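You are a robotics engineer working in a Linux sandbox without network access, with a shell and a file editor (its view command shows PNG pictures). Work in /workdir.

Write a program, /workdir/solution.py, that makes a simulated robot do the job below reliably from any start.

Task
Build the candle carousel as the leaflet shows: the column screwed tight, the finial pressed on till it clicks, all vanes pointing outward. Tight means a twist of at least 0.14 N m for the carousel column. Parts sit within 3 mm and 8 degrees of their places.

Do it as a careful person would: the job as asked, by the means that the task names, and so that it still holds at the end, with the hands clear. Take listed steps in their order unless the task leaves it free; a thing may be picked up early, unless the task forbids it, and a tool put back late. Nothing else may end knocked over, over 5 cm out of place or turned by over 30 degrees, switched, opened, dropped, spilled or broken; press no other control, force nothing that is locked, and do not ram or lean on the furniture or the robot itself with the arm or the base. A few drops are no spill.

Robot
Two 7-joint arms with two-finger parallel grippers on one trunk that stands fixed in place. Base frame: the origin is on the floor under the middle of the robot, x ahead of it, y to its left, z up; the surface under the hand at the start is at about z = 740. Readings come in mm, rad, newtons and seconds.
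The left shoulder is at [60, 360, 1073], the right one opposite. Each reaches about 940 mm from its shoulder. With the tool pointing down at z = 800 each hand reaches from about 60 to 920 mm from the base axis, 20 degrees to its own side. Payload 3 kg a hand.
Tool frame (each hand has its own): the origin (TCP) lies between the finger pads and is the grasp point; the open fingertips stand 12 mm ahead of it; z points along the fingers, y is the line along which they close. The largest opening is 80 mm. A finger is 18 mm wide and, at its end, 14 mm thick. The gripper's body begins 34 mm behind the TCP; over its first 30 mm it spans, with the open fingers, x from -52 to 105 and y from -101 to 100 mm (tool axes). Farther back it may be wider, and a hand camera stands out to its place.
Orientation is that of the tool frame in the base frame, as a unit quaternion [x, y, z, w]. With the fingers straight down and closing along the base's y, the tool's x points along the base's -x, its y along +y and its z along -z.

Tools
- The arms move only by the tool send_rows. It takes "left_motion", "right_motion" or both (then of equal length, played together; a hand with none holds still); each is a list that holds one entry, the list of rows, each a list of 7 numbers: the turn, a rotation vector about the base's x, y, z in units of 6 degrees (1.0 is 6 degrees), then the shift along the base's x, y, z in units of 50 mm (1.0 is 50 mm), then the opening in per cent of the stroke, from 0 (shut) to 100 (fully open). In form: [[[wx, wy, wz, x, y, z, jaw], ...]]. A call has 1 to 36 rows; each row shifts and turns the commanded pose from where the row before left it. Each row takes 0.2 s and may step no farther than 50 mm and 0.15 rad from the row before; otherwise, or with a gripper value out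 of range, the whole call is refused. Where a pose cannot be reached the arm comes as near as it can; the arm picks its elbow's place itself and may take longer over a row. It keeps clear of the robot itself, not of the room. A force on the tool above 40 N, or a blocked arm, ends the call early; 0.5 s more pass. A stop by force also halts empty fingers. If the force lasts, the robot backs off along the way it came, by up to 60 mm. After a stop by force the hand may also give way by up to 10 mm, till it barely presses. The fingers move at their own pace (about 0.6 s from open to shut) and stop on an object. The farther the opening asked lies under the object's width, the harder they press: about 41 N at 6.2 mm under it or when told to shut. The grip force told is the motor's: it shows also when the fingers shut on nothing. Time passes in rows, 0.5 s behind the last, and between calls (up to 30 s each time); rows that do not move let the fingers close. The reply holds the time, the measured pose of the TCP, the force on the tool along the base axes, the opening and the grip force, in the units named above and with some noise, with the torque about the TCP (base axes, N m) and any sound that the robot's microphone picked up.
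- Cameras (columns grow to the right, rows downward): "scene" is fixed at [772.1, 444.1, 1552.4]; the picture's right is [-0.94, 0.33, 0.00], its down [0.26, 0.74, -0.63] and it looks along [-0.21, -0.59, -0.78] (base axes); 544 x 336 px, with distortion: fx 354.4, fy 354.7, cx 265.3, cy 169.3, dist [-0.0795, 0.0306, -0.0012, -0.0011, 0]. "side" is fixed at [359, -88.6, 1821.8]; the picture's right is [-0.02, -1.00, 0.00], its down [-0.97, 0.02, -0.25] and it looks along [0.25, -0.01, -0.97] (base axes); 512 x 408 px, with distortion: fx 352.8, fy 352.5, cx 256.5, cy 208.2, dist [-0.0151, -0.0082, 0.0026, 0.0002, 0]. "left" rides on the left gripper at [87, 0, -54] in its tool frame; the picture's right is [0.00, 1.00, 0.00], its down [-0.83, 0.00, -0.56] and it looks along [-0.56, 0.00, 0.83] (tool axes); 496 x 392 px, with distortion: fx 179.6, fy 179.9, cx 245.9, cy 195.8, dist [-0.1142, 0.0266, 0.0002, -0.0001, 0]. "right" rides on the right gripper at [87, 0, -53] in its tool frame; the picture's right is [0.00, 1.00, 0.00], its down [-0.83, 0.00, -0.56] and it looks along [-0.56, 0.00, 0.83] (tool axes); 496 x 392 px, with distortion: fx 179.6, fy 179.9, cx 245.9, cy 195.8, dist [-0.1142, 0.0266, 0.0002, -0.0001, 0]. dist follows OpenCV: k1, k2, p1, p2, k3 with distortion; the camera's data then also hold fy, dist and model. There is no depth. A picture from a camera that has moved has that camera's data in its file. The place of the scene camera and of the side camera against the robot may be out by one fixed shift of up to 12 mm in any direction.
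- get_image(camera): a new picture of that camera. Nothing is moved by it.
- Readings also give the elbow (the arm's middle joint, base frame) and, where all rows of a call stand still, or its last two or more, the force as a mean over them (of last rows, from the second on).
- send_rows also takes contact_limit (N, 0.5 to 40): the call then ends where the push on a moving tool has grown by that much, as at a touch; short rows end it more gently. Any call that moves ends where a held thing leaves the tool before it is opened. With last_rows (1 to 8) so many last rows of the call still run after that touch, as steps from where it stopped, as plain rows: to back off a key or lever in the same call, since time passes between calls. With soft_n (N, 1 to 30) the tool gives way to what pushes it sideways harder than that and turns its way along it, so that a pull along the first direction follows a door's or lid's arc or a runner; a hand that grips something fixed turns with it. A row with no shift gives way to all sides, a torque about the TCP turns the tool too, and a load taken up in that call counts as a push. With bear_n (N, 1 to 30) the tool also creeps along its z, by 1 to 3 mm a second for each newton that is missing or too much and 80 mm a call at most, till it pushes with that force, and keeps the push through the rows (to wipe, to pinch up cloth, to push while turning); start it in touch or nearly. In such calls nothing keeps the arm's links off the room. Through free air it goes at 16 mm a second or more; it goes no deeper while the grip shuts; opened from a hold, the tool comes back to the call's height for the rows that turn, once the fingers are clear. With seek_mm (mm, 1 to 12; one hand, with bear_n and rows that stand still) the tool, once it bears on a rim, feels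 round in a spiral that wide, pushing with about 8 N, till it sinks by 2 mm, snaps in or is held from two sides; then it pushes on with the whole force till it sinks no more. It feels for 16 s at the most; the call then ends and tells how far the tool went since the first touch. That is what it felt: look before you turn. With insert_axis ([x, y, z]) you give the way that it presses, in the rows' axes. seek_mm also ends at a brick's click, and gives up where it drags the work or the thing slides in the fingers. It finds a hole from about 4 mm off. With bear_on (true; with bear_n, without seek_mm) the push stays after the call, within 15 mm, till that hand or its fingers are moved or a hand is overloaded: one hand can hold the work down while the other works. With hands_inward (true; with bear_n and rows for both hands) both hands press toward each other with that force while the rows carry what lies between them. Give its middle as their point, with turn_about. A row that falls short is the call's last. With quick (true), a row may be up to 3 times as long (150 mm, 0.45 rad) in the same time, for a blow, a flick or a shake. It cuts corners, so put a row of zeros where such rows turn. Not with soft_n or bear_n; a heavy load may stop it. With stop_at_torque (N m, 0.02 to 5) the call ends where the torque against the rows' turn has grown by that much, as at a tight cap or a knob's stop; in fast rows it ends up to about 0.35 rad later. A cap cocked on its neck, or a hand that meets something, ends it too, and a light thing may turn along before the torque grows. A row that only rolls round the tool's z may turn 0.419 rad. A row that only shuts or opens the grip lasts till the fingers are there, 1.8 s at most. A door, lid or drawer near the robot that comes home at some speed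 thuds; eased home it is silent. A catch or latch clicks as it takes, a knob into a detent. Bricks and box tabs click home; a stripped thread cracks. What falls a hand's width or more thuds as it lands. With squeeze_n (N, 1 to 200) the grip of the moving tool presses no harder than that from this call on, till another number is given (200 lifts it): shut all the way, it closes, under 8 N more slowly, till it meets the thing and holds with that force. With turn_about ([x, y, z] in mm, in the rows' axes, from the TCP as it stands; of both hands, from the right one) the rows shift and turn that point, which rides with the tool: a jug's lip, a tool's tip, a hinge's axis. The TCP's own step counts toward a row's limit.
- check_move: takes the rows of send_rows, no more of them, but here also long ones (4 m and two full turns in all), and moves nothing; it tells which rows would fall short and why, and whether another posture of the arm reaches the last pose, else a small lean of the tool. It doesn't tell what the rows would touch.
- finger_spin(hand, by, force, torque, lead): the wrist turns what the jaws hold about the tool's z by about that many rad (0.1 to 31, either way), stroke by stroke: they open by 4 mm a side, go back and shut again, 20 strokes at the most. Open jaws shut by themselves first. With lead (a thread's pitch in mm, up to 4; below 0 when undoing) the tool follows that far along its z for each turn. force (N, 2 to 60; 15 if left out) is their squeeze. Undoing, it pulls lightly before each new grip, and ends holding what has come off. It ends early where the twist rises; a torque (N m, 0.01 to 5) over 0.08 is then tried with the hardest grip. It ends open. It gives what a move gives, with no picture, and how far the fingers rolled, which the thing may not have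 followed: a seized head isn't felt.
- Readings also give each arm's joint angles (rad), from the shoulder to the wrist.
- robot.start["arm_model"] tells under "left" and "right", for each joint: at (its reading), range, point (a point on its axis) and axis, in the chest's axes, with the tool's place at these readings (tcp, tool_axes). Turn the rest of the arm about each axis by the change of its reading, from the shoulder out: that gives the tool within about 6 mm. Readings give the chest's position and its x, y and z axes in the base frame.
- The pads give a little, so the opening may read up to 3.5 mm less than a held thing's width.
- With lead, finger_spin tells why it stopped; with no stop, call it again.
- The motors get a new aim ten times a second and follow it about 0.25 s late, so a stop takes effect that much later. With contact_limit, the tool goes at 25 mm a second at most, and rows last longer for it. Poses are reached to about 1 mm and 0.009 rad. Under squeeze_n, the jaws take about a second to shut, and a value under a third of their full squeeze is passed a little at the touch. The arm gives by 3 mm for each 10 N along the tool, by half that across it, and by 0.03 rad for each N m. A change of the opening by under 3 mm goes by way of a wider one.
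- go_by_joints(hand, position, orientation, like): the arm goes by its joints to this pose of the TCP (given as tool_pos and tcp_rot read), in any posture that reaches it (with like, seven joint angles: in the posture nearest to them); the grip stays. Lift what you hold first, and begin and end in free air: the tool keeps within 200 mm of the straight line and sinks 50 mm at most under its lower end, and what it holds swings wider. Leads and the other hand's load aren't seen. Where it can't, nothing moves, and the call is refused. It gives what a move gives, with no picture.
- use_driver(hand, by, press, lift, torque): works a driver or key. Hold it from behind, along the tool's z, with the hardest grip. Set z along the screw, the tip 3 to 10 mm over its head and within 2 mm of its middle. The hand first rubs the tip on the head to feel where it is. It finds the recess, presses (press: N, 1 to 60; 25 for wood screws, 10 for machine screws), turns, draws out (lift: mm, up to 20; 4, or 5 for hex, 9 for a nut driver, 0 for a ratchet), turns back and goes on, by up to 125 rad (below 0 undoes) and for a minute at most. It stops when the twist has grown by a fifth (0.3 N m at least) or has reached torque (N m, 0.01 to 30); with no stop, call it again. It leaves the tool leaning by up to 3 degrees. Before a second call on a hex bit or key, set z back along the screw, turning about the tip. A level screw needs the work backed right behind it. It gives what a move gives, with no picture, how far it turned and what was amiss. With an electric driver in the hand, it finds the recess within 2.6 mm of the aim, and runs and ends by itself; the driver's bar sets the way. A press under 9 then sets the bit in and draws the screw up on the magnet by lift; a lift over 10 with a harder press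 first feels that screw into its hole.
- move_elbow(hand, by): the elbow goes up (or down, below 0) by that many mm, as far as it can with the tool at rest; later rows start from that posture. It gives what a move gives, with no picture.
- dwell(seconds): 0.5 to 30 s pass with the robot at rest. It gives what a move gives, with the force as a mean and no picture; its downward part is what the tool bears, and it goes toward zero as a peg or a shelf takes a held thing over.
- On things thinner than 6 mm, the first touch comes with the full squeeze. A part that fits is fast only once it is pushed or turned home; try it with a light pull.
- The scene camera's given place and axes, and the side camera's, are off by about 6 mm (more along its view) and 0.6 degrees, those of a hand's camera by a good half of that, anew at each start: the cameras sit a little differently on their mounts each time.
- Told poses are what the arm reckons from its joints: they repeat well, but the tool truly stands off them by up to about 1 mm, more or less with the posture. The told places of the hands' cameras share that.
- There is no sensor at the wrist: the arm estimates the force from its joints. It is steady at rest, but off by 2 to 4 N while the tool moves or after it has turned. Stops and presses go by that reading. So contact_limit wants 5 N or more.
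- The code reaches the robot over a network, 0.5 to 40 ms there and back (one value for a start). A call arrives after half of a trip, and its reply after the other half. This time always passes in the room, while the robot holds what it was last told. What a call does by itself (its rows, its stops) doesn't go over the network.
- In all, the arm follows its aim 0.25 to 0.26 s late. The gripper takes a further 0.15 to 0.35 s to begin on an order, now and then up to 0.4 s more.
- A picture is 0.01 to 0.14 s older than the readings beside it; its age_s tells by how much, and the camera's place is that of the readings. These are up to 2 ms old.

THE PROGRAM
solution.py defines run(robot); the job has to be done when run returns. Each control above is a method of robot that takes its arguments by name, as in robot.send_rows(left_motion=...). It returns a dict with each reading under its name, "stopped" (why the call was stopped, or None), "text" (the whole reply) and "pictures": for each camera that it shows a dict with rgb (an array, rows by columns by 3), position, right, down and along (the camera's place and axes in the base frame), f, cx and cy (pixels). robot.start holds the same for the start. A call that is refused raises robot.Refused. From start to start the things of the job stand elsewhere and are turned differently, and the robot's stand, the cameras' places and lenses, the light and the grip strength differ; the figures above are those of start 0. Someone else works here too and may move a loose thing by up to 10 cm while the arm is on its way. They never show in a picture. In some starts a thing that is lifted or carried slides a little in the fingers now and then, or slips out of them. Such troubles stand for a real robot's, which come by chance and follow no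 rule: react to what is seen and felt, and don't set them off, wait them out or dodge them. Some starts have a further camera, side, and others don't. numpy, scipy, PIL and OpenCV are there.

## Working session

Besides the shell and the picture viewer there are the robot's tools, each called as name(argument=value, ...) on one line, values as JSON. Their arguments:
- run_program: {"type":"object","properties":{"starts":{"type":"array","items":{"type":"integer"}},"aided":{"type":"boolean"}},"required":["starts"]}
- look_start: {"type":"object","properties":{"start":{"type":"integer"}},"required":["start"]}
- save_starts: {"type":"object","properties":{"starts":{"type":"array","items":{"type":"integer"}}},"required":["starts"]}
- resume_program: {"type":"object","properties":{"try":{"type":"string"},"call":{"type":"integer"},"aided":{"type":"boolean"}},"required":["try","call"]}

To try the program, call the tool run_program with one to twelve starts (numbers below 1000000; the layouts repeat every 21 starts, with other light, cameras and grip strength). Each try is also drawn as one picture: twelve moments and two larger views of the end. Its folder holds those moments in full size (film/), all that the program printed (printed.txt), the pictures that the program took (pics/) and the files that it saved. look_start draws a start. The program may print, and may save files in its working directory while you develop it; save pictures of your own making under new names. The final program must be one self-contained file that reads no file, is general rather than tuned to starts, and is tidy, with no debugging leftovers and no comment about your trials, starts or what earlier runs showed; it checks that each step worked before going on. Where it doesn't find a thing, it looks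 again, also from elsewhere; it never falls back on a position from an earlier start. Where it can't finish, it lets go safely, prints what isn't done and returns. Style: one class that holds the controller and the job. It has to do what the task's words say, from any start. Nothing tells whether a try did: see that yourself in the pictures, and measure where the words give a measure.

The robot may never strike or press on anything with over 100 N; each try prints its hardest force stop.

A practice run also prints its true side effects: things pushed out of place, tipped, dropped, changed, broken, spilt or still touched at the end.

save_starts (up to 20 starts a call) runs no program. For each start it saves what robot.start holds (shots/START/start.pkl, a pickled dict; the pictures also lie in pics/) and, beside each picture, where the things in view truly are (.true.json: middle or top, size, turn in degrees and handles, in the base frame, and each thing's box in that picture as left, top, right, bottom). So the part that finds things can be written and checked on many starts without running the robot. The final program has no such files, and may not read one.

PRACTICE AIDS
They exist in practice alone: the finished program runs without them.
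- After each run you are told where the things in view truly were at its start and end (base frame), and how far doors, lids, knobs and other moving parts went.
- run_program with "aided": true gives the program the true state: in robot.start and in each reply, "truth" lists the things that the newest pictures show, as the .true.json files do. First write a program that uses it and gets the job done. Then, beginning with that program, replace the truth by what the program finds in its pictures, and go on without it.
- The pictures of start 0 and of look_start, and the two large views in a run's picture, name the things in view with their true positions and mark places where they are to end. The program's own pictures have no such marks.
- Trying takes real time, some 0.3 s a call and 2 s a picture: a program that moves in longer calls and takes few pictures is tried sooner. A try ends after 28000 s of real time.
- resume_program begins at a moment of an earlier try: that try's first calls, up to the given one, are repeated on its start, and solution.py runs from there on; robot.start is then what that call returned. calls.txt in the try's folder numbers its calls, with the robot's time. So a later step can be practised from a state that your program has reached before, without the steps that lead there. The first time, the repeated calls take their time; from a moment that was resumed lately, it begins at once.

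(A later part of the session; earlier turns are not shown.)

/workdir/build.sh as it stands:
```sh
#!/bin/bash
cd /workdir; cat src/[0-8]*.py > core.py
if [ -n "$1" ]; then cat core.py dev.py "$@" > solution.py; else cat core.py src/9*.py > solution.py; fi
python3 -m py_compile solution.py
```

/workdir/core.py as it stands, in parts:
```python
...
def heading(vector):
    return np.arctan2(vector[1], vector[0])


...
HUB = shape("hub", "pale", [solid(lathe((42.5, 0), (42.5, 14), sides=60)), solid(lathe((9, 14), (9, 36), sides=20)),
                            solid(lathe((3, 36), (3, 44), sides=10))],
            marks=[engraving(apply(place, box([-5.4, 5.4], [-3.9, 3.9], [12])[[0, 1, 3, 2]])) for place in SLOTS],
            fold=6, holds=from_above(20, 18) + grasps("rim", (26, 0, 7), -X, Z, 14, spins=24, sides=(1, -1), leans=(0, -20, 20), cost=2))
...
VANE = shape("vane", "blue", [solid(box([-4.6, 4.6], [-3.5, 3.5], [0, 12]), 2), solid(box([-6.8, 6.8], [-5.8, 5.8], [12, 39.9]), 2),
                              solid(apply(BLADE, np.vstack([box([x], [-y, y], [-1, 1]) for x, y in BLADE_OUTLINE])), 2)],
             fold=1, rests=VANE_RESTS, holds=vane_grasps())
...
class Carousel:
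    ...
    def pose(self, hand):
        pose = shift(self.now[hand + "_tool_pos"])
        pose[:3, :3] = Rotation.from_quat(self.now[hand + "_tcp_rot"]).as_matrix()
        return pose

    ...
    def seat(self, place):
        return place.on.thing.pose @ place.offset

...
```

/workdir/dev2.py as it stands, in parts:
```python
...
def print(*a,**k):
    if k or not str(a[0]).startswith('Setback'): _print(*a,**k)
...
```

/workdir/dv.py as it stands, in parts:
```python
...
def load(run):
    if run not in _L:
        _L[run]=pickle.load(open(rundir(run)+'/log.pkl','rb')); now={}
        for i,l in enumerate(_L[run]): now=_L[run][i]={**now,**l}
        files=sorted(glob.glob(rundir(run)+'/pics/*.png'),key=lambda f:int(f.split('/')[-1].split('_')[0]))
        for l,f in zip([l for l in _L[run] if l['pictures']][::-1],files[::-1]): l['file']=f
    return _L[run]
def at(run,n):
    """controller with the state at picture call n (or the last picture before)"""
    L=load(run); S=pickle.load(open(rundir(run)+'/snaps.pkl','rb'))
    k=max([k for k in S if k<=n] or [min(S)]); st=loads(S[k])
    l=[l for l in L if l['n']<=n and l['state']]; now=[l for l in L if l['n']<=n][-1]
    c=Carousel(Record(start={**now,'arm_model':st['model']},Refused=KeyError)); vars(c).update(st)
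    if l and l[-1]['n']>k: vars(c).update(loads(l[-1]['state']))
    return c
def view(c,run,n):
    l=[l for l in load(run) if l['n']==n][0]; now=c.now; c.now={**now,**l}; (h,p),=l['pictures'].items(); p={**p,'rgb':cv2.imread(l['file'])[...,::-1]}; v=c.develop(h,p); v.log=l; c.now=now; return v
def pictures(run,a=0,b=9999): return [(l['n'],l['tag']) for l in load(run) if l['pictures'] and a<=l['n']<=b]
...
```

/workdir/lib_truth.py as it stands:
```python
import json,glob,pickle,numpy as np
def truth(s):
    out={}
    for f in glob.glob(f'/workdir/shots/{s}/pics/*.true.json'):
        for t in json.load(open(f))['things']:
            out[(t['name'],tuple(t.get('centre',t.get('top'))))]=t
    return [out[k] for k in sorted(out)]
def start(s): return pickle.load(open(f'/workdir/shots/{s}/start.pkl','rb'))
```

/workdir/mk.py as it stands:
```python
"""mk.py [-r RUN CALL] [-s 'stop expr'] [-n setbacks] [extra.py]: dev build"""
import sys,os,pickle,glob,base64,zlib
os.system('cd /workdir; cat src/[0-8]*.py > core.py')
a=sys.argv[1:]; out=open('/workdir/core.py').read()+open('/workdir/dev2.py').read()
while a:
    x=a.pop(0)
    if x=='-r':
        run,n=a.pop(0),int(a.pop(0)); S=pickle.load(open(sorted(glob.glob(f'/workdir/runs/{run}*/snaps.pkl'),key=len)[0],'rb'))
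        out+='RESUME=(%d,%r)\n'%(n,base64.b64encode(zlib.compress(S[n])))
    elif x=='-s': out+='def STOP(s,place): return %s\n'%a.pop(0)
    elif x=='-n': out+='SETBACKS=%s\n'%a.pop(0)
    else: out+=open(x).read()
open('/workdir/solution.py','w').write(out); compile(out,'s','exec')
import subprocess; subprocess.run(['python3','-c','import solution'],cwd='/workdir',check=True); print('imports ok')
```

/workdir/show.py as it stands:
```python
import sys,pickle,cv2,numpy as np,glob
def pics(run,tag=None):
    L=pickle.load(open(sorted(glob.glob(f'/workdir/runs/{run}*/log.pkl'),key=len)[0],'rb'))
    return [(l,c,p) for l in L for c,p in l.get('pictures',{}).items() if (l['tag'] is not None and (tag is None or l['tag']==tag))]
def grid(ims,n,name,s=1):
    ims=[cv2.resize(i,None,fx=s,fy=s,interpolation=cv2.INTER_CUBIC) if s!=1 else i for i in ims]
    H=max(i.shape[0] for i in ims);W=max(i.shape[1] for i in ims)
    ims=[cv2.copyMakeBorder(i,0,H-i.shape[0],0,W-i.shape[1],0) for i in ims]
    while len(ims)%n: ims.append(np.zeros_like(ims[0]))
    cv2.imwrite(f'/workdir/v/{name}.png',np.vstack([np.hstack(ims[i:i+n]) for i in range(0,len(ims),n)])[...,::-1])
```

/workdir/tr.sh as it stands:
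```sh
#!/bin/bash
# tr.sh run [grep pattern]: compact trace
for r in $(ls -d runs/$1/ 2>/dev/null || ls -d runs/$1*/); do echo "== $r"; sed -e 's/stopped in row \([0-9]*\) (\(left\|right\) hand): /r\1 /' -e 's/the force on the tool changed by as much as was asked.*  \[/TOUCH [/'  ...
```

```bash
cd /workdir && cat dv.py; ls runs/029_start71 runs/029_start71/film | head -40; ./tr.sh 029_start71 . 200 | awk '$1>=1130' | head -60; ./tr.sh 029_start71 'insert|settled|pressed|index|mount' 160 | awk '$1>=400 && $1<=990'
```

```text
"""dev viewer: state-restoring access to logged pictures"""
import sys,importlib
exec(open('/workdir/core.py').read()+open('/workdir/dev2.py').read().split('class Dev')[0])
import glob
from show import grid
from lib_truth import truth,start
np.set_printoptions(precision=2, suppress=True, linewidth=170)
def rundir(run): return sorted(glob.glob(f'/workdir/runs/{run}*/log.pkl'),key=len)[0][:-8]
_L={}
def load(run):
    if run not in _L:
        _L[run]=pickle.load(open(rundir(run)+'/log.pkl','rb')); now={}
        for i,l in enumerate(_L[run]): now=_L[run][i]={**now,**l}
        files=sorted(glob.glob(rundir(run)+'/pics/*.png'),key=lambda f:int(f.split('/')[-1].split('_')[0]))
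        for l,f in zip([l for l in _L[run] if l['pictures']][::-1],files[::-1]): l['file']=f
    return _L[run]
def at(run,n):
    """controller with the state at picture call n (or the last picture before)"""
    L=load(run); S=pickle.load(open(rundir(run)+'/snaps.pkl','rb'))
    k=max([k for k in S if k<=n] or [min(S)]); st=loads(S[k])
    l=[l for l in L if l['n']<=n and l['state']]; now=[l for l in L if l['n']<=n][-1]
    c=Carousel(Record(start={**now,'arm_model':st['model']},Refused=KeyError)); vars(c).update(st)
    if l and l[-1]['n']>k: vars(c).update(loads(l[-1]['state']))
    return c
def view(c,run,n):
    l=[l for l in load(run) if l['n']==n][0]; now=c.now; c.now={**now,**l}; (h,p),=l['pictures'].items(); p={**p,'rgb':cv2.imread(l['file'])[...,::-1]}; v=c.develop(h,p); v.log=l; c.now=now; return v
def pictures(run,a=0,b=9999): return [(l['n'],l['tag']) for l in load(run) if l['pictures'] and a<=l['n']<=b]
def draw(c,v,things,box=None,s=1,pad=15,marks=True):
    E=[c.edges(t,v) for t in things]; uv=np.vstack([e.pixels for e in E]+[np.zeros((0,2))]); ol=np.concatenate([e.outline for e in E]+[np.zeros(0,bool)])
    if box is None: box=[0,0,496,392]
    elif isinstance(box,int):
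        m=np.clip(project(v,apply(things[0].pose,things[0].kind.middle)),box,[496-box,392-box]).astype(int); box=[*(m-box),*(m+box)]
    im=cv2.resize(np.uint8(v.rgb*255)[box[1]:box[3],box[0]:box[2]],None,fx=s,fy=s,interpolation=cv2.INTER_CUBIC)
    if marks:
      for p,o in zip((uv-box[:2]+.5)*s-.5,ol): cv2.circle(im,tuple(np.round(p*16).astype(int).tolist()),9 if s<2 else 13,(0,255,0) if o else (255,0,255),-1,cv2.LINE_AA,4)
    return im
def near(c,kind,p): return min([t for t in c.things if t.kind is kind],key=lambda t:norm(t.pose[:2,3]-p[:2]))
def err(t,T):
    p=apply(t.pose,CENTRE[t.kind.name]); C=[x for x in T if x['name']==NAMES.get(t.kind.name)]
    if not C: return p,None
    x=min(C,key=lambda x:norm(p-x['centre'])); return p-x['centre'],x
runs/029_start71:
calls.txt
film
film.png
log.pkl
pics
printed.txt
snaps.pkl
solution.py
trace.txt

runs/029_start71/film:
00_0s.png
01_66s.png
02_128s.png
03_183s.png
04_261s.png
05_409s.png
06_564s.png
07_861s.png
08_1006s.png
09_1177s.png
10_1453s.png
11_1674s.png
== runs/029_start71/
1130 1575 take right vane[525 213 751] ('ends', 1, 1, 0)0.7
1135 1584 locate vane 1 0.90/0.90 moved [0.6 -0.5 -0. ] err [0.6 -0.8 -0.3] tilt 90/90
1139 1588 locate vane 2 0.85/0.80 moved [-0. 0.2 -0.2] err [0.6 -0.6 -0.5] tilt 90/90
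1141 1591 pass_on right blade
1144 1596 hold right 0.85 op 38.9 off [0.4 0.2 0.3] [0.1 0.3 -0.1] err [0.5 0.2 -0. ] tilt 60/60
1144 1596 take left vane[514 144 838] ('blade', 0.0, -1, 0)1.2
1151 1603 locate vane 3 0.83/0.92 moved [-0.2 0.6 1. ] err [0.4 -0.1 0.7] tilt 60/60
1155 1608 locate vane 4 0.82/0.75 moved [-0.1 -0.3 -0.5] err [0.2 -0.4 0.3] tilt 60/60
1158 1612 pass_on left top
1161 1617 hold left 0.85 op 1.4 off [2.4 0. -2.6] [-0.1 -0.1 0. ] err [1.5 -0.7 -2. ] tilt 45/45
1161 1617 take right vane[512 148 867] ('top', 0.0, 1, 0)1.0
1168 1623 locate vane 3 0.76/0.80 moved [-1.1 1.2 1.2] err [0.1 0.6 -0.6] tilt 44/45
1172 1627 locate vane 4 0.73/0.67 moved [-0.1 0. -0.1] err [0.1 0.6 -0.8] tilt 43/45
1176 1634 insert right vane
1184 1644 hold right 0.59 op 11.3 off [-0.5 -0. 0.2] [0. 1.2 -0. ] err [-0.3 0.2 -0.6] tilt 2/1
1184 1644 locate hub 3 0.73/0.72 moved [-1.9 1.4 0.1] err [0. 0.2 -0.7] tilt 2/2
1184 1644 locate hub 3 0.74/0.68 moved [0.1 -0. 0.1] err [0.1 0.2 -0.6] tilt 2/2
1187 1649 settled [0.3 0.1 -0.4]
1188 1651 pressed True short [0.1 0.1 3.5] z 882.1 F [-1.3, 1.9, 0.4]
1189 1651 hold right 0.00 op 11.3 off [-0.5 -0. 0.2] [0. 1.2 -0. ] err [-0.2 0.3 -0.3] tilt 2/1
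1189 1651 index_hub right vane
1193 1657 confirm right vane
1198 1661 locate hub 2 0.70/0.74 moved [-0.1 0.3 0.3] err [-0. -0.6 -0.3] tilt 0/0
1198 1661 locate vane 2 0.90/0.85 moved [-0.2 0.3 0. ] err [0.1 0.2 -1.1] tilt 4/3
1198 1661 audit
1202 1669 locate hub 2 0.57/0.60 moved [-1.4 1.3 0.4] err [0.4 -0.9 -0.4] tilt 0/0
1202 1669 locate tealight 1 0.52/0.52 moved [0.1 -0.4 -0. ] err [0.1 -0.1 -0.8] tilt 1/0
1202 1669 locate tealight 1 1.00/1.00 moved [-0.4 -0.3 -0. ] err [0.6 -0.3 -1.7] tilt 0/0
1202 1669 locate tealight 1 0.84/0.84 moved [-0.2 -0.4 -0. ] err [0.8 0.5 -1.3] tilt 0/0
1202 1669 locate finial 1 0.71/0.71 moved [-0.3 0.1 -0. ] err [0.1 -0.8 -0.9] tilt 0/0
1202 1669 locate vane 1 0.90/0.90 moved [0.3 -0. -0. ] err [0.4 -0.5 -1.3] tilt 4/3
1202 1669 locate vane 1 0.94/0.94 moved [0.1 0. -0. ] err [0.7 -0.4 -1.3] tilt 4/4
1202 1669 locate vane 1 0.92/0.92 moved [-0.2 0.1 -0. ] err [0.7 -0.7 -1.3] tilt 4/3
1202 1669 locate vane 1 0.89/0.89 moved [-0.4 0.2 0. ] err [0.3 -0.1 -1.3] tilt 3/3
1202 1669 locate vane 1 0.87/0.87 moved [-0.3 -0.2 -0. ] err [-0.1 -0.6 -1.3] tilt 3/3
1202 1669 locate vane 1 0.88/0.88 moved [0. 0.2 -0.1] err [-0. 0.2 -1.3] tilt 3/3
1203 1674 end, wall 2514
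 402 545 settled [0.5 -0.2 0.3]
 403 548 pressed True short [0.2 0.1 7. ] z 884.2 F [1.8, -2.6, -0.2]
 409 552 mount finial
 418 566 insert right finial
 430 579 settled [0.2 -0.2 0.3]
 431 581 pressed False short [0.3 0.3 7.5] z 916.6 F [-3.6, -3.0, 11.4]
 438 586 mount vane
 452 609 mount vane
 498 671 insert right vane
 511 685 settled [-0.1 -0.2 0. ]
 512 688 pressed False short [0.5 0.6 3.5] z 881.4 F [-1.7, -0.9, 3.0]
 513 688 index_hub right vane
 521 700 mount vane
 565 760 insert right vane
 574 772 settled [-0.2 -0.3 -0.3]
 575 774 pressed True short [-0.5 0.3 4. ] z 881.2 F [-1.0, 0.9, 1.4]
 576 774 index_hub right vane
 584 787 mount vane
 629 850 insert right vane
 642 865 settled [-0.2 -0.1 0.4]
 643 867 pressed True short [0.3 0.4 4.4] z 882.0 F [0.2, -0.6, 0.7]
 644 867 index_hub right vane
 653 878 mount vane
 697 938 insert right vane
 710 953 settled [0. 0.3 0.2]
 711 955 pressed True short [0.1 0.9 16.5] z 895.2 F [-1.2, 1.5, 0.2]
 715 958 settled [-0.1 0.2 0.4]
 716 959 pressed True short [0.6 -0.4 16.4] z 895.1 F [-1.7, 2.8, 2.4]
 723 964 settled [0.2 -0.4 1.1]
 724 965 pressed True short [0.6 0.8 16.6] z 895.3 F [1.0, 1.0, 2.5]
 729 968 settled [-0.1 0.1 0. ]
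 730 970 pressed True short [0.9 0.7 16.4] z 895.1 F [-0.2, 0.9, 0.8]
 736 974 settled [-0.3 -0.4 -0. ]
 737 976 pressed True short [1.6 0.3 16.7] z 895.4 F [1.4, 1.2, -0.3]
 752 988 settled [0.2 -0.3 0.7]
 753 989 pressed True short [0.1 0.7 14.8] z 892.8 F [0.4, 3.5, 2.0]
 757 992 settled [-0.1 0.1 0.9]
 758 993 pressed True short [0.3 0.2 15. ] z 893.0 F [-0.5, 2.0, 2.1]
 763 997 settled [-0.4 0.2 -0.7]
 764 999 pressed True short [0.1 0.8 13.6] z 891.6 F [-1.3, 3.1, 0.3]
 768 1001 settled [-0.2 0.4 0.1]
 769 1003 pressed True short [0.4 -0.1 14.9] z 892.9 F [0.7, -0.7, 0.6]
 773 1006 settled [-0.4 0.3 0. ]
 774 1007 pressed True short [0.6 0.6 15.1] z 893.1 F [0.4, 0.6, -1.7]
 788 1018 settled [-0.2 0.1 0.5]
 789 1020 pressed True short [0.4 0.5 14.9] z 892.7 F [-1.3, -0.2, 0.3]
 793 1022 settled [0.4 -0.2 0. ]
 794 1024 pressed True short [0.2 0.1 15.1] z 892.9 F [0.7, -1.1, 1.1]
 803 1030 settled [-0. 0.1 0.5]
 804 1032 pressed True short [0.3 -0. 15.3] z 893.1 F [0.2, -1.0, 2.7]
 808 1034 settled [0. 0.5 0.7]
 809 1037 pressed True short [0.1 0.2 3. ] z 880.8 F [-1.2, -0.3, -1.3]
 810 1037 index_hub right vane
 819 1049 mount vane
 836 1092 mount vane
 889 1165 insert right vane
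 902 1181 settled [0.1 -0.4 -0.1]
 903 1184 pressed True short [-0. 0.6 4.3] z 882.9 F [-0.7, -0.3, -0.1]
 904 1184 index_hub right vane
 913 1195 mount vane
 934 1234 mount vane
 983 1302 insert right vane
```

```bash
cd /workdir && ./build.sh >/dev/null; python3 mk.py >/dev/null; cat > a.py <<'E'
from dv import *
run='029_start71'
L=load(run)
for l in L:
    if 983<=l['n']<=996 or 1054<=l['n']<=1067 or 1176<=l['n']<=1189:
        print(l['n'],l.get('tag'),l.get('name',''),np.array(l['right_tool_pos']),np.array(l['right_tcp_rot']),np.array(l['right_ft_force']),np.array(l['right_joint angles']),str(l.get('stopped'))[:60])
ims=[]
for n,tag in pictures(run,985,992)+pictures(run,1056,1067):
    c=at(run,n); v=view(c,run,n); ims.append(np.uint8(v.rgb*255)); print(n,tag)
grid(ims,3,'a')
E
python3 a.py
```

```text
983 None  [510.2  44.8 824.7] [-0.66  0.66  0.26  0.27] [ 0.4  0.6 -0.6] [ 0.48  0.53  0.21  2.1   1.55  0.47 -2.35] None
984 None  [619.3  50.9 981.4] [-0.21  0.92  0.33 -0.01] [-2.1 -0.6 -4.3] [ 0.41  0.48  0.12  1.73  0.77  0.91 -0.41] None
985 None  [ 702.9 -116.6 1120.9] [ 0.55  0.83  0.   -0.  ] [  4.8  -2.4 -12.6] [ 0.38  0.43 -0.03  1.35  0.01  1.37  1.53] None
986 None  [787.6 -84.8 971.3] [ 0.55  0.83  0.   -0.  ] [  4.1  -1.8 -11.5] [ 0.37  0.89 -0.02  0.96  0.02  1.28  1.52] None
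987 mount/insert  [787.6 -84.8 971.3] [ 0.55  0.83  0.   -0.  ] [  4.1  -1.8 -11.5] [ 0.37  0.89 -0.02  0.96  0.02  1.28  1.52] None
988 None  [754.8 -98.  970.6] [ 0.55  0.83  0.   -0.  ] [  3.8  -3.8 -13.6] [ 0.38  0.72 -0.03  1.27  0.02  1.15  1.52] None
989 mount/insert  [754.8 -98.  970.6] [ 0.55  0.83  0.   -0.  ] [  3.8  -3.8 -13.6] [ 0.38  0.72 -0.03  1.27  0.02  1.15  1.52] None
990 mount/insert  [754.8 -98.  970.6] [ 0.55  0.83  0.   -0.  ] [  3.8  -3.8 -13.6] [ 0.38  0.72 -0.03  1.27  0.02  1.15  1.52] None
991 None  [788.2 -83.8 970.6] [ 0.55  0.83  0.   -0.01] [  4.1  -4.4 -11.9] [ 0.36  0.93 -0.02  0.9   0.04  1.33  1.51] None
992 None  [788.7 -82.8 960.3] [ 0.55  0.84  0.   -0.01] [-2.6  0.7  1.2] [ 0.37  0.93 -0.02  0.93  0.04  1.3   1.51] stopped in row 3 (right hand): the force on the tool changed
993 None  [789.5 -84.  957.8] [ 0.55  0.83  0.01 -0.01] [-0.7 -0.7 31.2] [ 0.36  0.91 -0.02  0.97  0.05  1.25  1.51] None
994 None  [791.7 -83.6 959.2] [ 0.55  0.83  0.02 -0.01] [-2.5  3.1  9.2] [ 0.36  0.91 -0.02  0.96  0.05  1.25  1.5 ] stopped in row 4 (right hand): the force on the tool passed 
995 None  [791.  -83.9 971.1] [ 0.55  0.83  0.01 -0.01] [-1.1  1.3  1.2] [ 0.36  0.9  -0.02  0.95  0.05  1.28  1.51] None
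996 None  [ 706.9 -115.3 1064.2] [ 0.55  0.83  0.01 -0.01] [-0.5  2.   2.6] [ 0.37  0.45 -0.02  1.46  0.04  1.22  1.5 ] None
1054 None  [509.7  44.8 824.7] [ 0.66 -0.65 -0.27 -0.27] [-0.9 -3.9 -0.3] [ 0.47  0.53  0.21  2.1   1.56  0.5  -2.37] None
1055 None  [619.4  49.5 980.9] [-0.21  0.92  0.33 -0.01] [ 0.9 -3.2 -5.2] [ 0.4   0.48  0.12  1.72  0.78  0.93 -0.43] None
1056 None  [ 703.8 -115.5 1120.5] [ 0.55  0.84 -0.   -0.01] [  3.2  -3.7 -12.3] [ 0.37  0.45 -0.01  1.32  0.02  1.39  1.51] None
1057 None  [788.2 -83.6 970.1] [ 0.55  0.84  0.   -0.01] [  3.6  -4.2 -11.2] [ 0.37  0.92 -0.02  0.93  0.02  1.31  1.51] None
1058 mount/insert  [788.2 -83.6 970.1] [ 0.55  0.84  0.   -0.01] [  3.6  -4.2 -11.2] [ 0.37  0.92 -0.02  0.93  0.02  1.31  1.51] None
1059 None  [756.4 -96.2 970.5] [ 0.55  0.84  0.   -0.01] [  2.9  -3.5 -11.9] [ 0.37  0.73 -0.02  1.24  0.03  1.18  1.51] None
1060 mount/insert  [756.4 -96.2 970.5] [ 0.55  0.84  0.   -0.01] [  2.9  -3.5 -11.9] [ 0.37  0.73 -0.02  1.24  0.03  1.18  1.51] None
1061 mount/insert  [756.4 -96.2 970.5] [ 0.55  0.84  0.   -0.01] [  2.9  -3.5 -11.9] [ 0.37  0.73 -0.02  1.24  0.03  1.18  1.51] None
1062 None  [790.6 -84.  972. ] [ 0.53  0.85  0.   -0.01] [  3.9  -3.1 -12.3] [ 0.36  0.92 -0.01  0.91  0.02  1.32  1.46] None
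1063 None  [791.3 -82.2 960.9] [ 0.53  0.85  0.   -0.01] [1.2 0.7 1.9] [ 0.37  0.93 -0.01  0.92  0.02  1.3   1.46] stopped in row 2 (right hand): the force on the tool changed
1064 None  [791.8 -83.5 958.7] [0.52 0.85 0.01 0.  ] [ 1.2 -0.6 33.1] [ 0.36  0.91 -0.01  0.97  0.02  1.24  1.45] None
1065 None  [793.1 -83.2 960.2] [0.52 0.85 0.01 0.  ] [-3.6 -2.   5.5] [ 0.36  0.91 -0.01  0.98  0.02  1.24  1.45] stopped in row 3 (right hand): the force on the tool changed
1066 mount/insert  [793.1 -83.2 960.2] [0.52 0.85 0.01 0.  ] [-3.6 -2.   5.5] [ 0.36  0.91 -0.01  0.98  0.02  1.24  1.45] None
1067 None  [793.2 -83.8 972.4] [0.52 0.85 0.01 0.  ] [-2.7 -2.5 -0.1] [ 0.36  0.9  -0.01  0.95  0.02  1.26  1.45] None
1176 None  [509.8 115.1 859.7] [-0.65  0.66  0.26  0.27] [-1.4  0.6 -1.5] [ 0.58  0.54  0.23  1.99  1.44  0.41 -2.13] None
1177 None  [ 662.4  -94.  1011.2] [ 1.    0.03 -0.   -0.  ] [-0.5  2.9  4.1] [ 0.41  0.39  0.    1.69  0.01  1.06 -2.79] None
1178 None  [744.9 -57.2 970.7] [ 1.    0.03 -0.   -0.  ] [-2.1 -0.7  6.5] [ 0.4   0.75  0.02  1.22 -0.    1.18 -2.78] None
1179 mount/insert  [744.9 -57.2 970.7] [ 1.    0.03 -0.   -0.  ] [-2.1 -0.7  6.5] [ 0.4   0.75  0.02  1.22 -0.    1.18 -2.78] None
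1180 None  [746.3 -91.9 970.1] [ 1.    0.03 -0.01 -0.  ] [-0.9  1.9  5.5] [ 0.36  0.7   0.02  1.3   0.    1.15 -2.83] None
1181 mount/insert  [746.3 -91.9 970.1] [ 1.    0.03 -0.01 -0.  ] [-0.9  1.9  5.5] [ 0.36  0.7   0.02  1.3   0.    1.15 -2.83] None
1182 None  [742.2 -22.9 970.9] [ 1.    0.03 -0.   -0.  ] [-0.9  2.8  5.5] [ 0.43  0.81  0.04  1.12 -0.02  1.23 -2.74] None
1183 mount/insert  [742.2 -22.9 970.9] [ 1.    0.03 -0.   -0.  ] [-0.9  2.8  5.5] [ 0.43  0.81  0.04  1.12 -0.02  1.23 -2.74] None
1184 mount/insert  [742.2 -22.9 970.9] [ 1.    0.03 -0.   -0.  ] [-0.9  2.8  5.5] [ 0.43  0.81  0.04  1.12 -0.02  1.23 -2.74] None
1185 None  [744.1 -57.8 971.2] [ 1.    0.03  0.   -0.01] [-1.1  1.2  5.7] [ 0.38  0.73  0.05  1.24 -0.01  1.16 -2.79] None
1186 None  [743.5 -56.5 947.7] [ 1.    0.03  0.   -0.01] [0.6 1.6 0.4] [ 0.38  0.75  0.05  1.27 -0.02  1.11 -2.79] None
1187 None  [743.3 -56.8 937.8] [ 1.    0.03  0.   -0.01] [ 2.   0.3 -1.3] [ 0.38  0.76  0.05  1.28 -0.02  1.09 -2.79] None
1188 None  [743.2 -56.1 920.4] [ 1.    0.03  0.   -0.01] [-1.3  1.9  0.4] [ 0.4   0.78  0.02  1.29  0.01  1.06 -2.8 ] stopped in row 9 (right hand): the force on the tool changed
1189 mount/insert  [743.2 -56.1 920.4] [ 1.    0.03  0.   -0.01] [-1.3  1.9  0.4] [ 0.4   0.78  0.02  1.29  0.01  1.06 -2.8 ] None
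987 mount/insert
989 mount/insert
990 mount/insert
1058 mount/insert
1060 mount/insert
1061 mount/insert
1066 mount/insert
```

View /workdir/v/a.png

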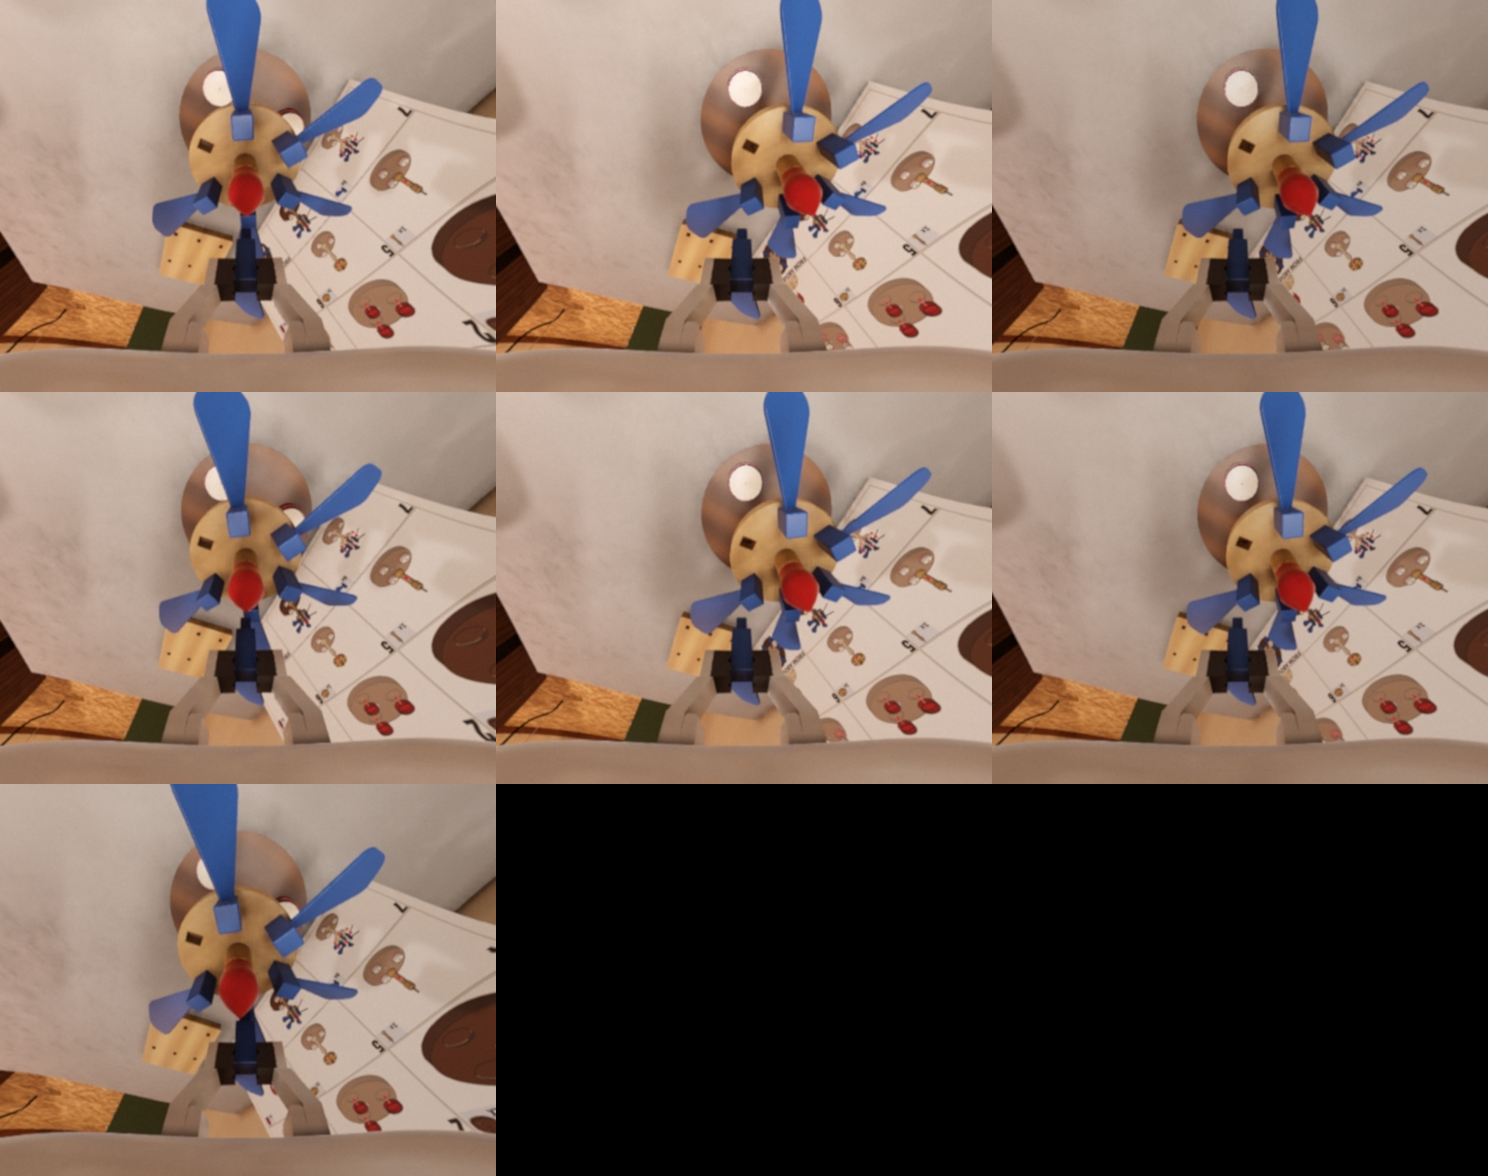

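```bash
cd /workdir && ./tr.sh 029_start71 . 180 | awk '($1>=803 && $1<=840) || ($1>=889 && $1<=940)'; cat src/40_find*
```

```text
 803 1030 settled [-0. 0.1 0.5]
 804 1032 pressed True short [0.3 -0. 15.3] z 893.1 F [0.2, -1.0, 2.7]
 805 1032 hold right 0.11 op 11.3 off [1.5 0.1 -2.7] [-0. -2. 0.1] err [-2.2 0.5 -1. ] tilt 1/1
 807 1033 hold right 0.11 op 11.3 off [1.5 0.1 -2.7] [-0. -2. 0.1] err [-1.2 0.4 -1.1] tilt 1/1
 808 1034 settled [0. 0.5 0.7]
 809 1037 pressed True short [0.1 0.2 3. ] z 880.8 F [-1.2, -0.3, -1.3]
 810 1037 hold right 0.00 op 11.3 off [1.5 0.1 -2.7] [-0. -2. 0.1] err [-1.8 0.2 -1.4] tilt 2/2
 810 1037 index_hub right vane
 814 1045 confirm right vane
 819 1049 locate hub 2 0.74/0.71 moved [-0.3 -0.2 -0. ] err [-0. -0.9 -0.7] tilt 1/2
 819 1049 locate vane 2 0.95/0.94 moved [-0.5 0.9 -0. ] err [-0.3 0.9 -1.2] tilt 3/3
 819 1049 mount vane
 819 1049 set_aside vane[925 -498 751]
 819 1049 take right vane[925 -498 751] (array([33., -10., 19.]), 15, 28)7.1
 823 1060 locate vane 1 0.79/0.79 moved [0.5 0.1 -0. ] err [0. -0.8 -0.4] tilt 90/90
 827 1064 locate vane 2 0.75/0.69 moved [0. 0.1 -0.1] err [0. -0.7 -0.6] tilt 90/90
 830 1071 put_down right
 836 1092 SETBACK a vane had to be laid elsewhere first
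 836 1092 mount vane
 836 1092 search vane[510 70 750]
 889 1165 insert right vane
 897 1175 hold right 0.58 op 11.3 off [0. 0. 0.6] [-0. -0.2 0.1] err [0.1 -0.2 0.8] tilt 0/1
 897 1175 locate hub 3 0.66/0.74 moved [-0.1 1.3 0.1] err [0.1 -0.9 -0.7] tilt 1/2
 897 1175 locate hub 3 0.66/0.54 moved [-0. 0. 0.1] err [0.1 -0.9 -0.6] tilt 1/2
 902 1181 settled [0.1 -0.4 -0.1]
 903 1184 pressed True short [-0. 0.6 4.3] z 882.9 F [-0.7, -0.3, -0.1]
 904 1184 hold right 0.00 op 11.3 off [0. 0. 0.6] [-0. -0.2 0.1] err [-0.3 -0.4 0.5] tilt 1/1
 904 1184 index_hub right vane
 908 1192 confirm right vane
 913 1195 locate hub 2 0.63/0.72 moved [-0.2 0.3 0. ] err [-0.3 -0. -0.6] tilt 1/1
 913 1195 locate vane 2 0.94/0.92 moved [-2.3 -0.4 -0.1] err [-0.1 0.6 -0.6] tilt 3/3
 913 1195 mount vane
 913 1195 set_aside vane[813 -476 757]
 913 1195 take right vane[813 -476 757] (array([-1., -6., 42.]), 15, 29)5.1
 921 1207 locate vane 3 0.80/0.81 moved [0.2 1.2 -0.4] err [-0.1 0.3 -0.7] tilt 42/43
 925 1211 locate vane 4 0.77/0.70 moved [0. -0. 0.2] err [-0.1 0.3 -0.5] tilt 42/43
 928 1217 put_down right
 934 1234 SETBACK a vane had to be laid elsewhere first
 934 1234 mount vane
 934 1234 search vane[511 71 752]
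 939 1244 -> vane[511 71 751] 2 0.92 err [0. 0. -0.3] tilt 90/90
 940 1247 take right vane[511 71 751] ('ends', 0, 1, 0)1.3

    # --------------------------------------------------- knowing where things are

    def riders(self, thing):
        """The parts that are mounted on a thing, and those on them."""
        direct = [place.thing for place in self.places if place.thing and place.on.thing is thing]
        return direct + [rider for part in direct for rider in self.riders(part)]

    def pointers(self, thing):
        """The mounted parts that show how the base or the hub is turned."""
        kinds = {"base": ("holder", "tealight"), "hub": ("vane",)}.get(thing.kind.name, ())
        return [part for part in self.riders(thing) if part.kind.name in kinds]

    def shove(self, thing, pose):
        """Note a thing's new pose, for all that it bears and for the hand that holds it."""
        change = pose @ inverse(thing.pose)
        for part in [thing] + self.riders(thing):
            part.pose = change @ part.pose
        for hand in HANDS:
            if self.held[hand] is thing:
                thing.hold = inverse(pose) @ self.pose(hand)

    def loose(self, *kinds):
        mounted = [place.thing for place in self.places]
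        return [thing for thing in without(self.things, *mounted) if any(thing.kind is kind for kind in kinds)]

    def slack(self, thing):
        """How a thing that lies still may be off its believed pose."""
        if any(thing is held for held in self.held.values()):
            return FREE
        if thing.tumbled:
            level = any(abs(thing.pose[2, 2] - rest[2, 2]) < 1e-3 for rest in thing.kind.lies)
            return LEVEL if level and thing.kind is not VANE else FREE
        mounted = any(place.thing is thing for place in self.places)
        if mounted and thing.kind is COLUMN and not self.tight:
            return LEVEL
        return ROCKING if thing.kind is VANE or (mounted and thing.kind is HUB) else RESTING

    def glimpse(self, thing, views, slack):
        """Refine a thing's pose; returns whether it is there, and still there in the last view."""
        before, pointers = thing.pose, self.pointers(thing)
        self.fit(thing, views, slack, helpers=pointers if len(pointers) >= thing.kind.fold else [])
        there = self.judge(thing, views).score > PLAUSIBLE and not self.judge(thing, views[-1:]).denied
        found, thing.pose = thing.pose, before
        if there:
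            self.shove(thing, found)
        return there

    def locate(self, thing, views, slack):
        if not self.glimpse(thing, views, slack):
            thing.score = 0.0
            raise RuntimeError(f"the {thing.kind.name} isn't where it was")

    def orient(self, thing, views, most=180):
        """Turn a round thing, by so many degrees at most, until its openings and what it bears agree with the views."""
        start, riders = thing.pose, self.pointers(thing)
        views = sorted(views, key=lambda view: -len(self.edges(thing, view).points))[:3]

        def agreement(angle):
            self.shove(thing, start @ turn(Z * angle))
            return (self.judge(thing, views).marks + sum(self.judge(part, views).colour for part in riders)
                    - 0.02 * abs(angle))

        most = min(most, 180 if riders else 180 // thing.kind.fold)
        self.shove(thing, start @ turn(Z * max(deg(np.arange(-most, most, 3)), key=agreement)))
        self.glimpse(thing, sorted(views, key=lambda view: self.judge(thing, [view]).score), self.slack(thing))

    def overview(self, twist):
        views = []
        for hand, x, y, yaw in STATIONS:
            self.park(OTHER[hand])
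            goal = viewpoint(np.array([x, y, 1130.0]), 0, deg(yaw) + twist, deg(68))
            for joints in self.postures(hand, goal)[:1]:
                self.travel(hand, goal, joints, floor=1030)
                views.append(self.look(hand))
        return views

    def lacking(self, kind):
        """How many parts of a kind are still to be found."""
        wanted = sum(place.kind is kind and not place.thing for place in self.places) if kind.grasps else 1
        return wanted - len(self.loose(kind))

    def gather(self, kind, views):
        """Find the things of a kind that are lacking, the best matches first; failing that, note where they may be."""
        wanted, found, doubtful = self.lacking(kind), [], []
        for tumbled in (False, True) if kind.grasps else (False,):
            misses = []
            while (sum(tumbled or thing.score > SURE for thing in found) < wanted and len(found) < wanted + 3
                   and (thing := self.discover(kind, views, in_work_area, tumbled, misses))):
                found.append(thing)
                self.things.append(thing)
            doubtful += misses
        self.things = without(self.things, *sorted(found, key=lambda thing: -thing.score)[wanted:])
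        for thing in sorted(doubtful, key=lambda thing: -thing.score):
            middles = [apply(other.pose, kind.middle) for other in [thing] + self.loose(kind)]
            if self.lacking(kind) > 0 and thing.score > 0.25 and np.sum(norm(middles - middles[0]) < 40) == 1:
                self.things.append(thing)

    def explain_clutter(self):
        known = KDTree(np.vstack([apply(thing.pose, thing.kind.skin)[:, :2] for thing in self.things]))
        self.clutter = self.clutter[known.query(self.clutter[:, :2])[0] > 30]

    def survey(self, twist=0.0):
        """Look over the whole table and find all the parts that aren't mounted yet."""
        views = self.overview(twist)
        self.things = without(self.things, *self.loose(LEAFLET)) + [self.find_leaflet(views)]
        self.clutter = self.map_table(views)
        self.things = without(self.things, *self.loose(RACK, *PARTS))
        for kind in (BASE, RACK, *PARTS[:-1]):
            self.gather(kind, views)
        if not self.base.thing:
            if not self.loose(BASE):
                raise RuntimeError("the base isn't in sight")
            self.square_cameras(views, self.loose(BASE, HUB, HOLDER, TEALIGHT))
            for thing in self.loose(BASE, RACK, *PARTS):
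                self.fit(thing, views, FREE if thing.tumbled else RESTING)
                thing.score = self.judge(thing, views).score
            self.orient(self.loose(BASE)[0], views)
            self.base.thing = self.loose(BASE)[0]
        self.gather(VANE, views)
        self.explain_clutter()

    def peer(self, thing, earlier):
        """Look at a thing's place from close by, from another side than in the earlier views."""
        place = apply(thing.pose, thing.kind.middle)
        top = max(apply(part.pose, part.kind.corners)[:, 2].max() for part in [thing] + self.riders(thing))
        distance = 190 + 1.2 * (top - place[2])
        hand = "left" if place[1] > 60 else "right"
        self.park(OTHER[hand])
        options, around = [], place + box([-20, 20], [-20, 20], [5])
        for yaw, elevation, farther in itertools.product(deg(np.arange(0, 360, 30)), deg([56, 72, 42]), (0, 70, 150)):
            tool = viewpoint(place, distance + farther, yaw, elevation)
            eye = (tool @ CAMERA_MOUNT)[:3, 3]
            alike = max([unit(eye - place) @ unit(view.pose[:3, 3] - place) for view in earlier], default=0)
            hidden = np.any([screened(apply(inverse(other.pose), eye), apply(inverse(other.pose), around), part, 0)
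                             for other in without(self.things, thing, *self.riders(thing))
                             if norm(other.pose[:3, 3] - place) < 300 for part in other.kind.solids] + [around[:, 0] < 0], 0)
            options.append(Record(tool=tool, hover=tool, opening=self.opening(hand),
                                  cost=farther / 100 + abs(elevation - 1) + 12 * max(0, alike - 0.7) + 3 * hidden.mean()))
        option = self.choose(hand, options, self.obstacles(hand), margin=15)
        if not option:
            raise RuntimeError(f"there is no view of the {thing.kind.name}")
        self.travel(hand, option.tool, option.joints, floor=top + 40)
        return self.look(hand)

    def search(self, thing):
        """Look for a thing round its last place, from ever more sides; returns the views, or None if it isn't there."""
        place, views, best = apply(thing.pose, thing.kind.middle), [self.peer(thing, [])], None

        def area(points):
            return (norm(points[..., :2] - place[:2]) < 190) & in_work_area(points)

        while len(views) < 4 and not (best and best.score > SURE):
            views.append(self.peer(thing, views))
            known, self.things = self.things, without(self.things, thing)
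            same = Record(kind=thing.kind, pose=thing.pose, tumbled=thing.tumbled)
            self.fit(same, views, self.slack(thing))
            same.score = self.judge(same, views).score * self.is_borne(same)
            matches = [self.steadied(same, views) if same.tumbled else same] + ([best] if best else [])
            self.things = without(self.things, *self.riders(thing))
            for tumbled in (False, True) if thing.kind.grasps else (False,):
                if max(match.score for match in matches) < SURE + 0.1:
                    matches += filter(None, [self.discover(thing.kind, views, area, tumbled, [])])
            self.things = known
            best = max(matches, key=lambda match: match.score - 0.04 * match.tumbled)
        if best.score < PLAUSIBLE:
            return None
        if thing.kind is BASE:
            best.pose[:3, :3] = thing.pose[:3, :3]
        self.shove(thing, best.pose)
        thing.score, thing.tumbled = max(best.score, SURE), best.tumbled
        self.explain_clutter()
        return views

    def find_carousel(self):
        """Find the base again with all that is on it, and how it and the hub are turned."""
        views = self.search(self.base.thing)
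        if not views:
            raise RuntimeError("the base isn't in sight")
        self.orient(self.base.thing, views)
        self.reseat()
        for place in self.places:
            if place.thing and place.kind is HUB:
                self.orient(place.thing, views)
        for place in reversed(self.places):
            if place.thing and place.thing.score < PLAUSIBLE:
                place.thing.score = 1.0
                if not self.riders(place.thing) and not self.sits(place, views, self.slack(place.thing)):
                    self.recheck(place)
        self.reseat()

    def reseat(self):
        """Take the mounted parts to be just in their places again; only the hub keeps its own turn."""
        for place in self.places:
            if place.thing:
                spin = heading((inverse(self.seat(place)) @ place.thing.pose)[:3, 0]) if place.kind is HUB else 0.0
                place.thing.pose = self.seat(place) @ (DROOP if place.kind is VANE else turn(Z * spin))

    def audit(self):
        """Look the finished carousel over from several sides; returns whether all parts are seen in their places."""
        unseen = [place for place in self.places if not self.riders(place.thing)]
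        hub, views = unseen[-1].on.thing, []
        while unseen and len(views) < 4:
            views.append(self.peer(hub, views))
            if len(views) > 1:
                self.orient(hub, views, most=30)
                unseen = [place for place in unseen if not any(self.sits(place, [view], HELD_DOWN) for view in views)]
        return all([self.recheck(place) for place in unseen])

    def sits(self, place, views, slack):
        return self.glimpse(place.thing, views, slack) and self.is_seated(place.thing, place)

    def recheck(self, place):
        """Look closely for a mounted part that wasn't seen; unless it is in its place, it counts as loose again."""
        thing, place.thing.score = place.thing, 0.0
        if self.search(thing) and self.is_seated(thing, place):
            self.occupy(place, thing)
        else:
            place.thing, thing.tumbled = None, thing.tumbled or thing.score < SURE
        return bool(place.thing)

    def verify(self, thing):
        """Look for a loose part whose pose is in doubt, and for the rack that it stood in; one not found is forgotten."""
        if thing.score < SURE and (rack := self.rack_under(thing)):
            self.search(rack)
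        if thing.score < SURE and not self.search(thing):
            self.things = without(self.things, thing)
            return False
        return True

    def supply(self, kind):
        """The loose parts of a kind, each at a sure pose, the nearest to the base first."""
        for attempt in range(4):
            if parts := list(filter(self.verify, self.loose(kind))):
                return sorted(parts, key=lambda thing: norm(thing.pose[:2, 3] - self.base.thing.pose[:2, 3]))
            if attempt < 3:
                self.survey(twist=0.5 * attempt)
        raise RuntimeError(f"no {kind.name} is in sight")
```

```bash
cd /workdir && cat > a.py <<'E'
from dv import *
run='029_start71'
L=load(run)
last=None
for l in L:
    if l['n']>=438 and l['state']:
        c=at(run,l['n'])
        hub=[p for p in c.places if p.kind is HUB][0].thing
        row=(round(np.degrees(heading(c.base.thing.pose[:3,0]))),round(np.degrees(heading(hub.pose[:3,0]))),[(round(np.degrees(heading(c.seat(p)[:3,0]))),int(bool(p.thing))) for p in c.places if p.kind is VANE])
        if row!=last: print(l['n'],l['tag'],row)
        last=row
for l in L:
    if l['n'] in (512,513,514,515,516,575,576,577,578,579,643,644,645,646,647,809,810,811,812,813,903,904,905,906,907): print(l['n'],l['right_tool_pos'],l['right_tcp_rot'])
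E
python3 a.py
```

```text
438 mount/confirm (25, 55, [(55, 0), (115, 0), (175, 0), (-125, 0), (-65, 0), (-5, 0)])
521 mount/confirm (25, 12, [(12, 0), (72, 1), (132, 0), (-168, 0), (-108, 0), (-48, 0)])
584 mount/confirm (25, -92, [(-92, 0), (-32, 1), (28, 1), (88, 0), (148, 0), (-152, 0)])
651 mount/confirm (25, -125, [(-125, 0), (-65, 1), (-5, 1), (55, 0), (115, 1), (175, 0)])
712 mount/insert (25, -126, [(-126, 0), (-66, 1), (-6, 1), (54, 0), (114, 1), (174, 0)])
790 mount/insert (25, -127, [(-127, 0), (-67, 1), (-7, 1), (53, 0), (113, 1), (173, 0)])
817 mount/confirm (25, 175, [(175, 0), (-125, 1), (-65, 1), (-5, 0), (55, 1), (115, 1)])
911 mount/confirm (25, 115, [(115, 1), (175, 1), (-125, 1), (-65, 0), (-5, 1), (55, 1)])
913 mount/confirm (25, 113, [(113, 1), (173, 1), (-127, 1), (-67, 0), (-7, 1), (53, 1)])
1066 mount/insert (25, 117, [(117, 1), (177, 1), (-123, 1), (-63, 0), (-3, 1), (57, 1)])
1093 find_carousel/search (145, 4, [(4, 1), (64, 1), (124, 1), (-176, 0), (-116, 1), (-56, 1)])
1196 mount/confirm (145, -5, [(-5, 1), (55, 1), (115, 1), (175, 1), (-125, 1), (-65, 1)])
512 [762.4, -23.8, 919.8] [0.843, -0.538, 0.009, 0.011]
513 [762.4, -23.8, 919.8] [0.843, -0.538, 0.009, 0.011]
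514 [761.8, -24.3, 920.5] [0.843, -0.538, 0.008, 0.011]
515 [788.4, -25.6, 921.5] [-0.517, 0.856, -0.001, -0.009]
516 [788.6, -25.2, 921.4] [-0.517, 0.856, -0.002, -0.008]
575 [752.7, -28.6, 919.8] [0.913, -0.408, 0.017, 0.015]
576 [752.7, -28.6, 919.8] [0.913, -0.408, 0.017, 0.015]
577 [752.5, -28.9, 919.9] [0.913, -0.408, 0.016, 0.014]
578 [784.6, -23.3, 920.9] [-0.571, 0.821, -0.007, -0.016]
579 [785.0, -22.8, 920.9] [-0.569, 0.822, -0.004, -0.014]
643 [747.7, -34.8, 919.8] [0.96, -0.278, 0.007, 0.024]
644 [747.7, -34.8, 919.8] [0.96, -0.278, 0.007, 0.024]
645 [747.7, -34.5, 920.8] [0.96, -0.278, 0.007, 0.024]
646 [762.3, -23.2, 920.5] [0.842, -0.539, -0.001, 0.023]
647 [762.3, -23.1, 920.2] [0.842, -0.538, 0.0, 0.023]
809 [742.9, -49.3, 922.0] [0.998, -0.063, -0.016, 0.013]
810 [742.9, -49.3, 922.0] [0.998, -0.063, -0.016, 0.013]
811 [742.8, -49.2, 923.1] [0.998, -0.063, -0.016, 0.013]
812 [761.6, -24.7, 922.9] [0.841, -0.54, -0.023, 0.004]
813 [761.5, -24.6, 923.0] [0.839, -0.544, -0.023, 0.004]
903 [743.5, -50.8, 920.8] [0.999, -0.039, -0.011, 0.0]
904 [743.5, -50.8, 920.8] [0.999, -0.039, -0.011, 0.0]
905 [743.3, -50.7, 921.3] [0.999, -0.04, -0.012, 0.0]
906 [761.8, -25.7, 921.6] [0.842, -0.539, -0.011, -0.008]
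907 [761.8, -25.7, 921.5] [0.842, -0.539, -0.011, -0.008]
```

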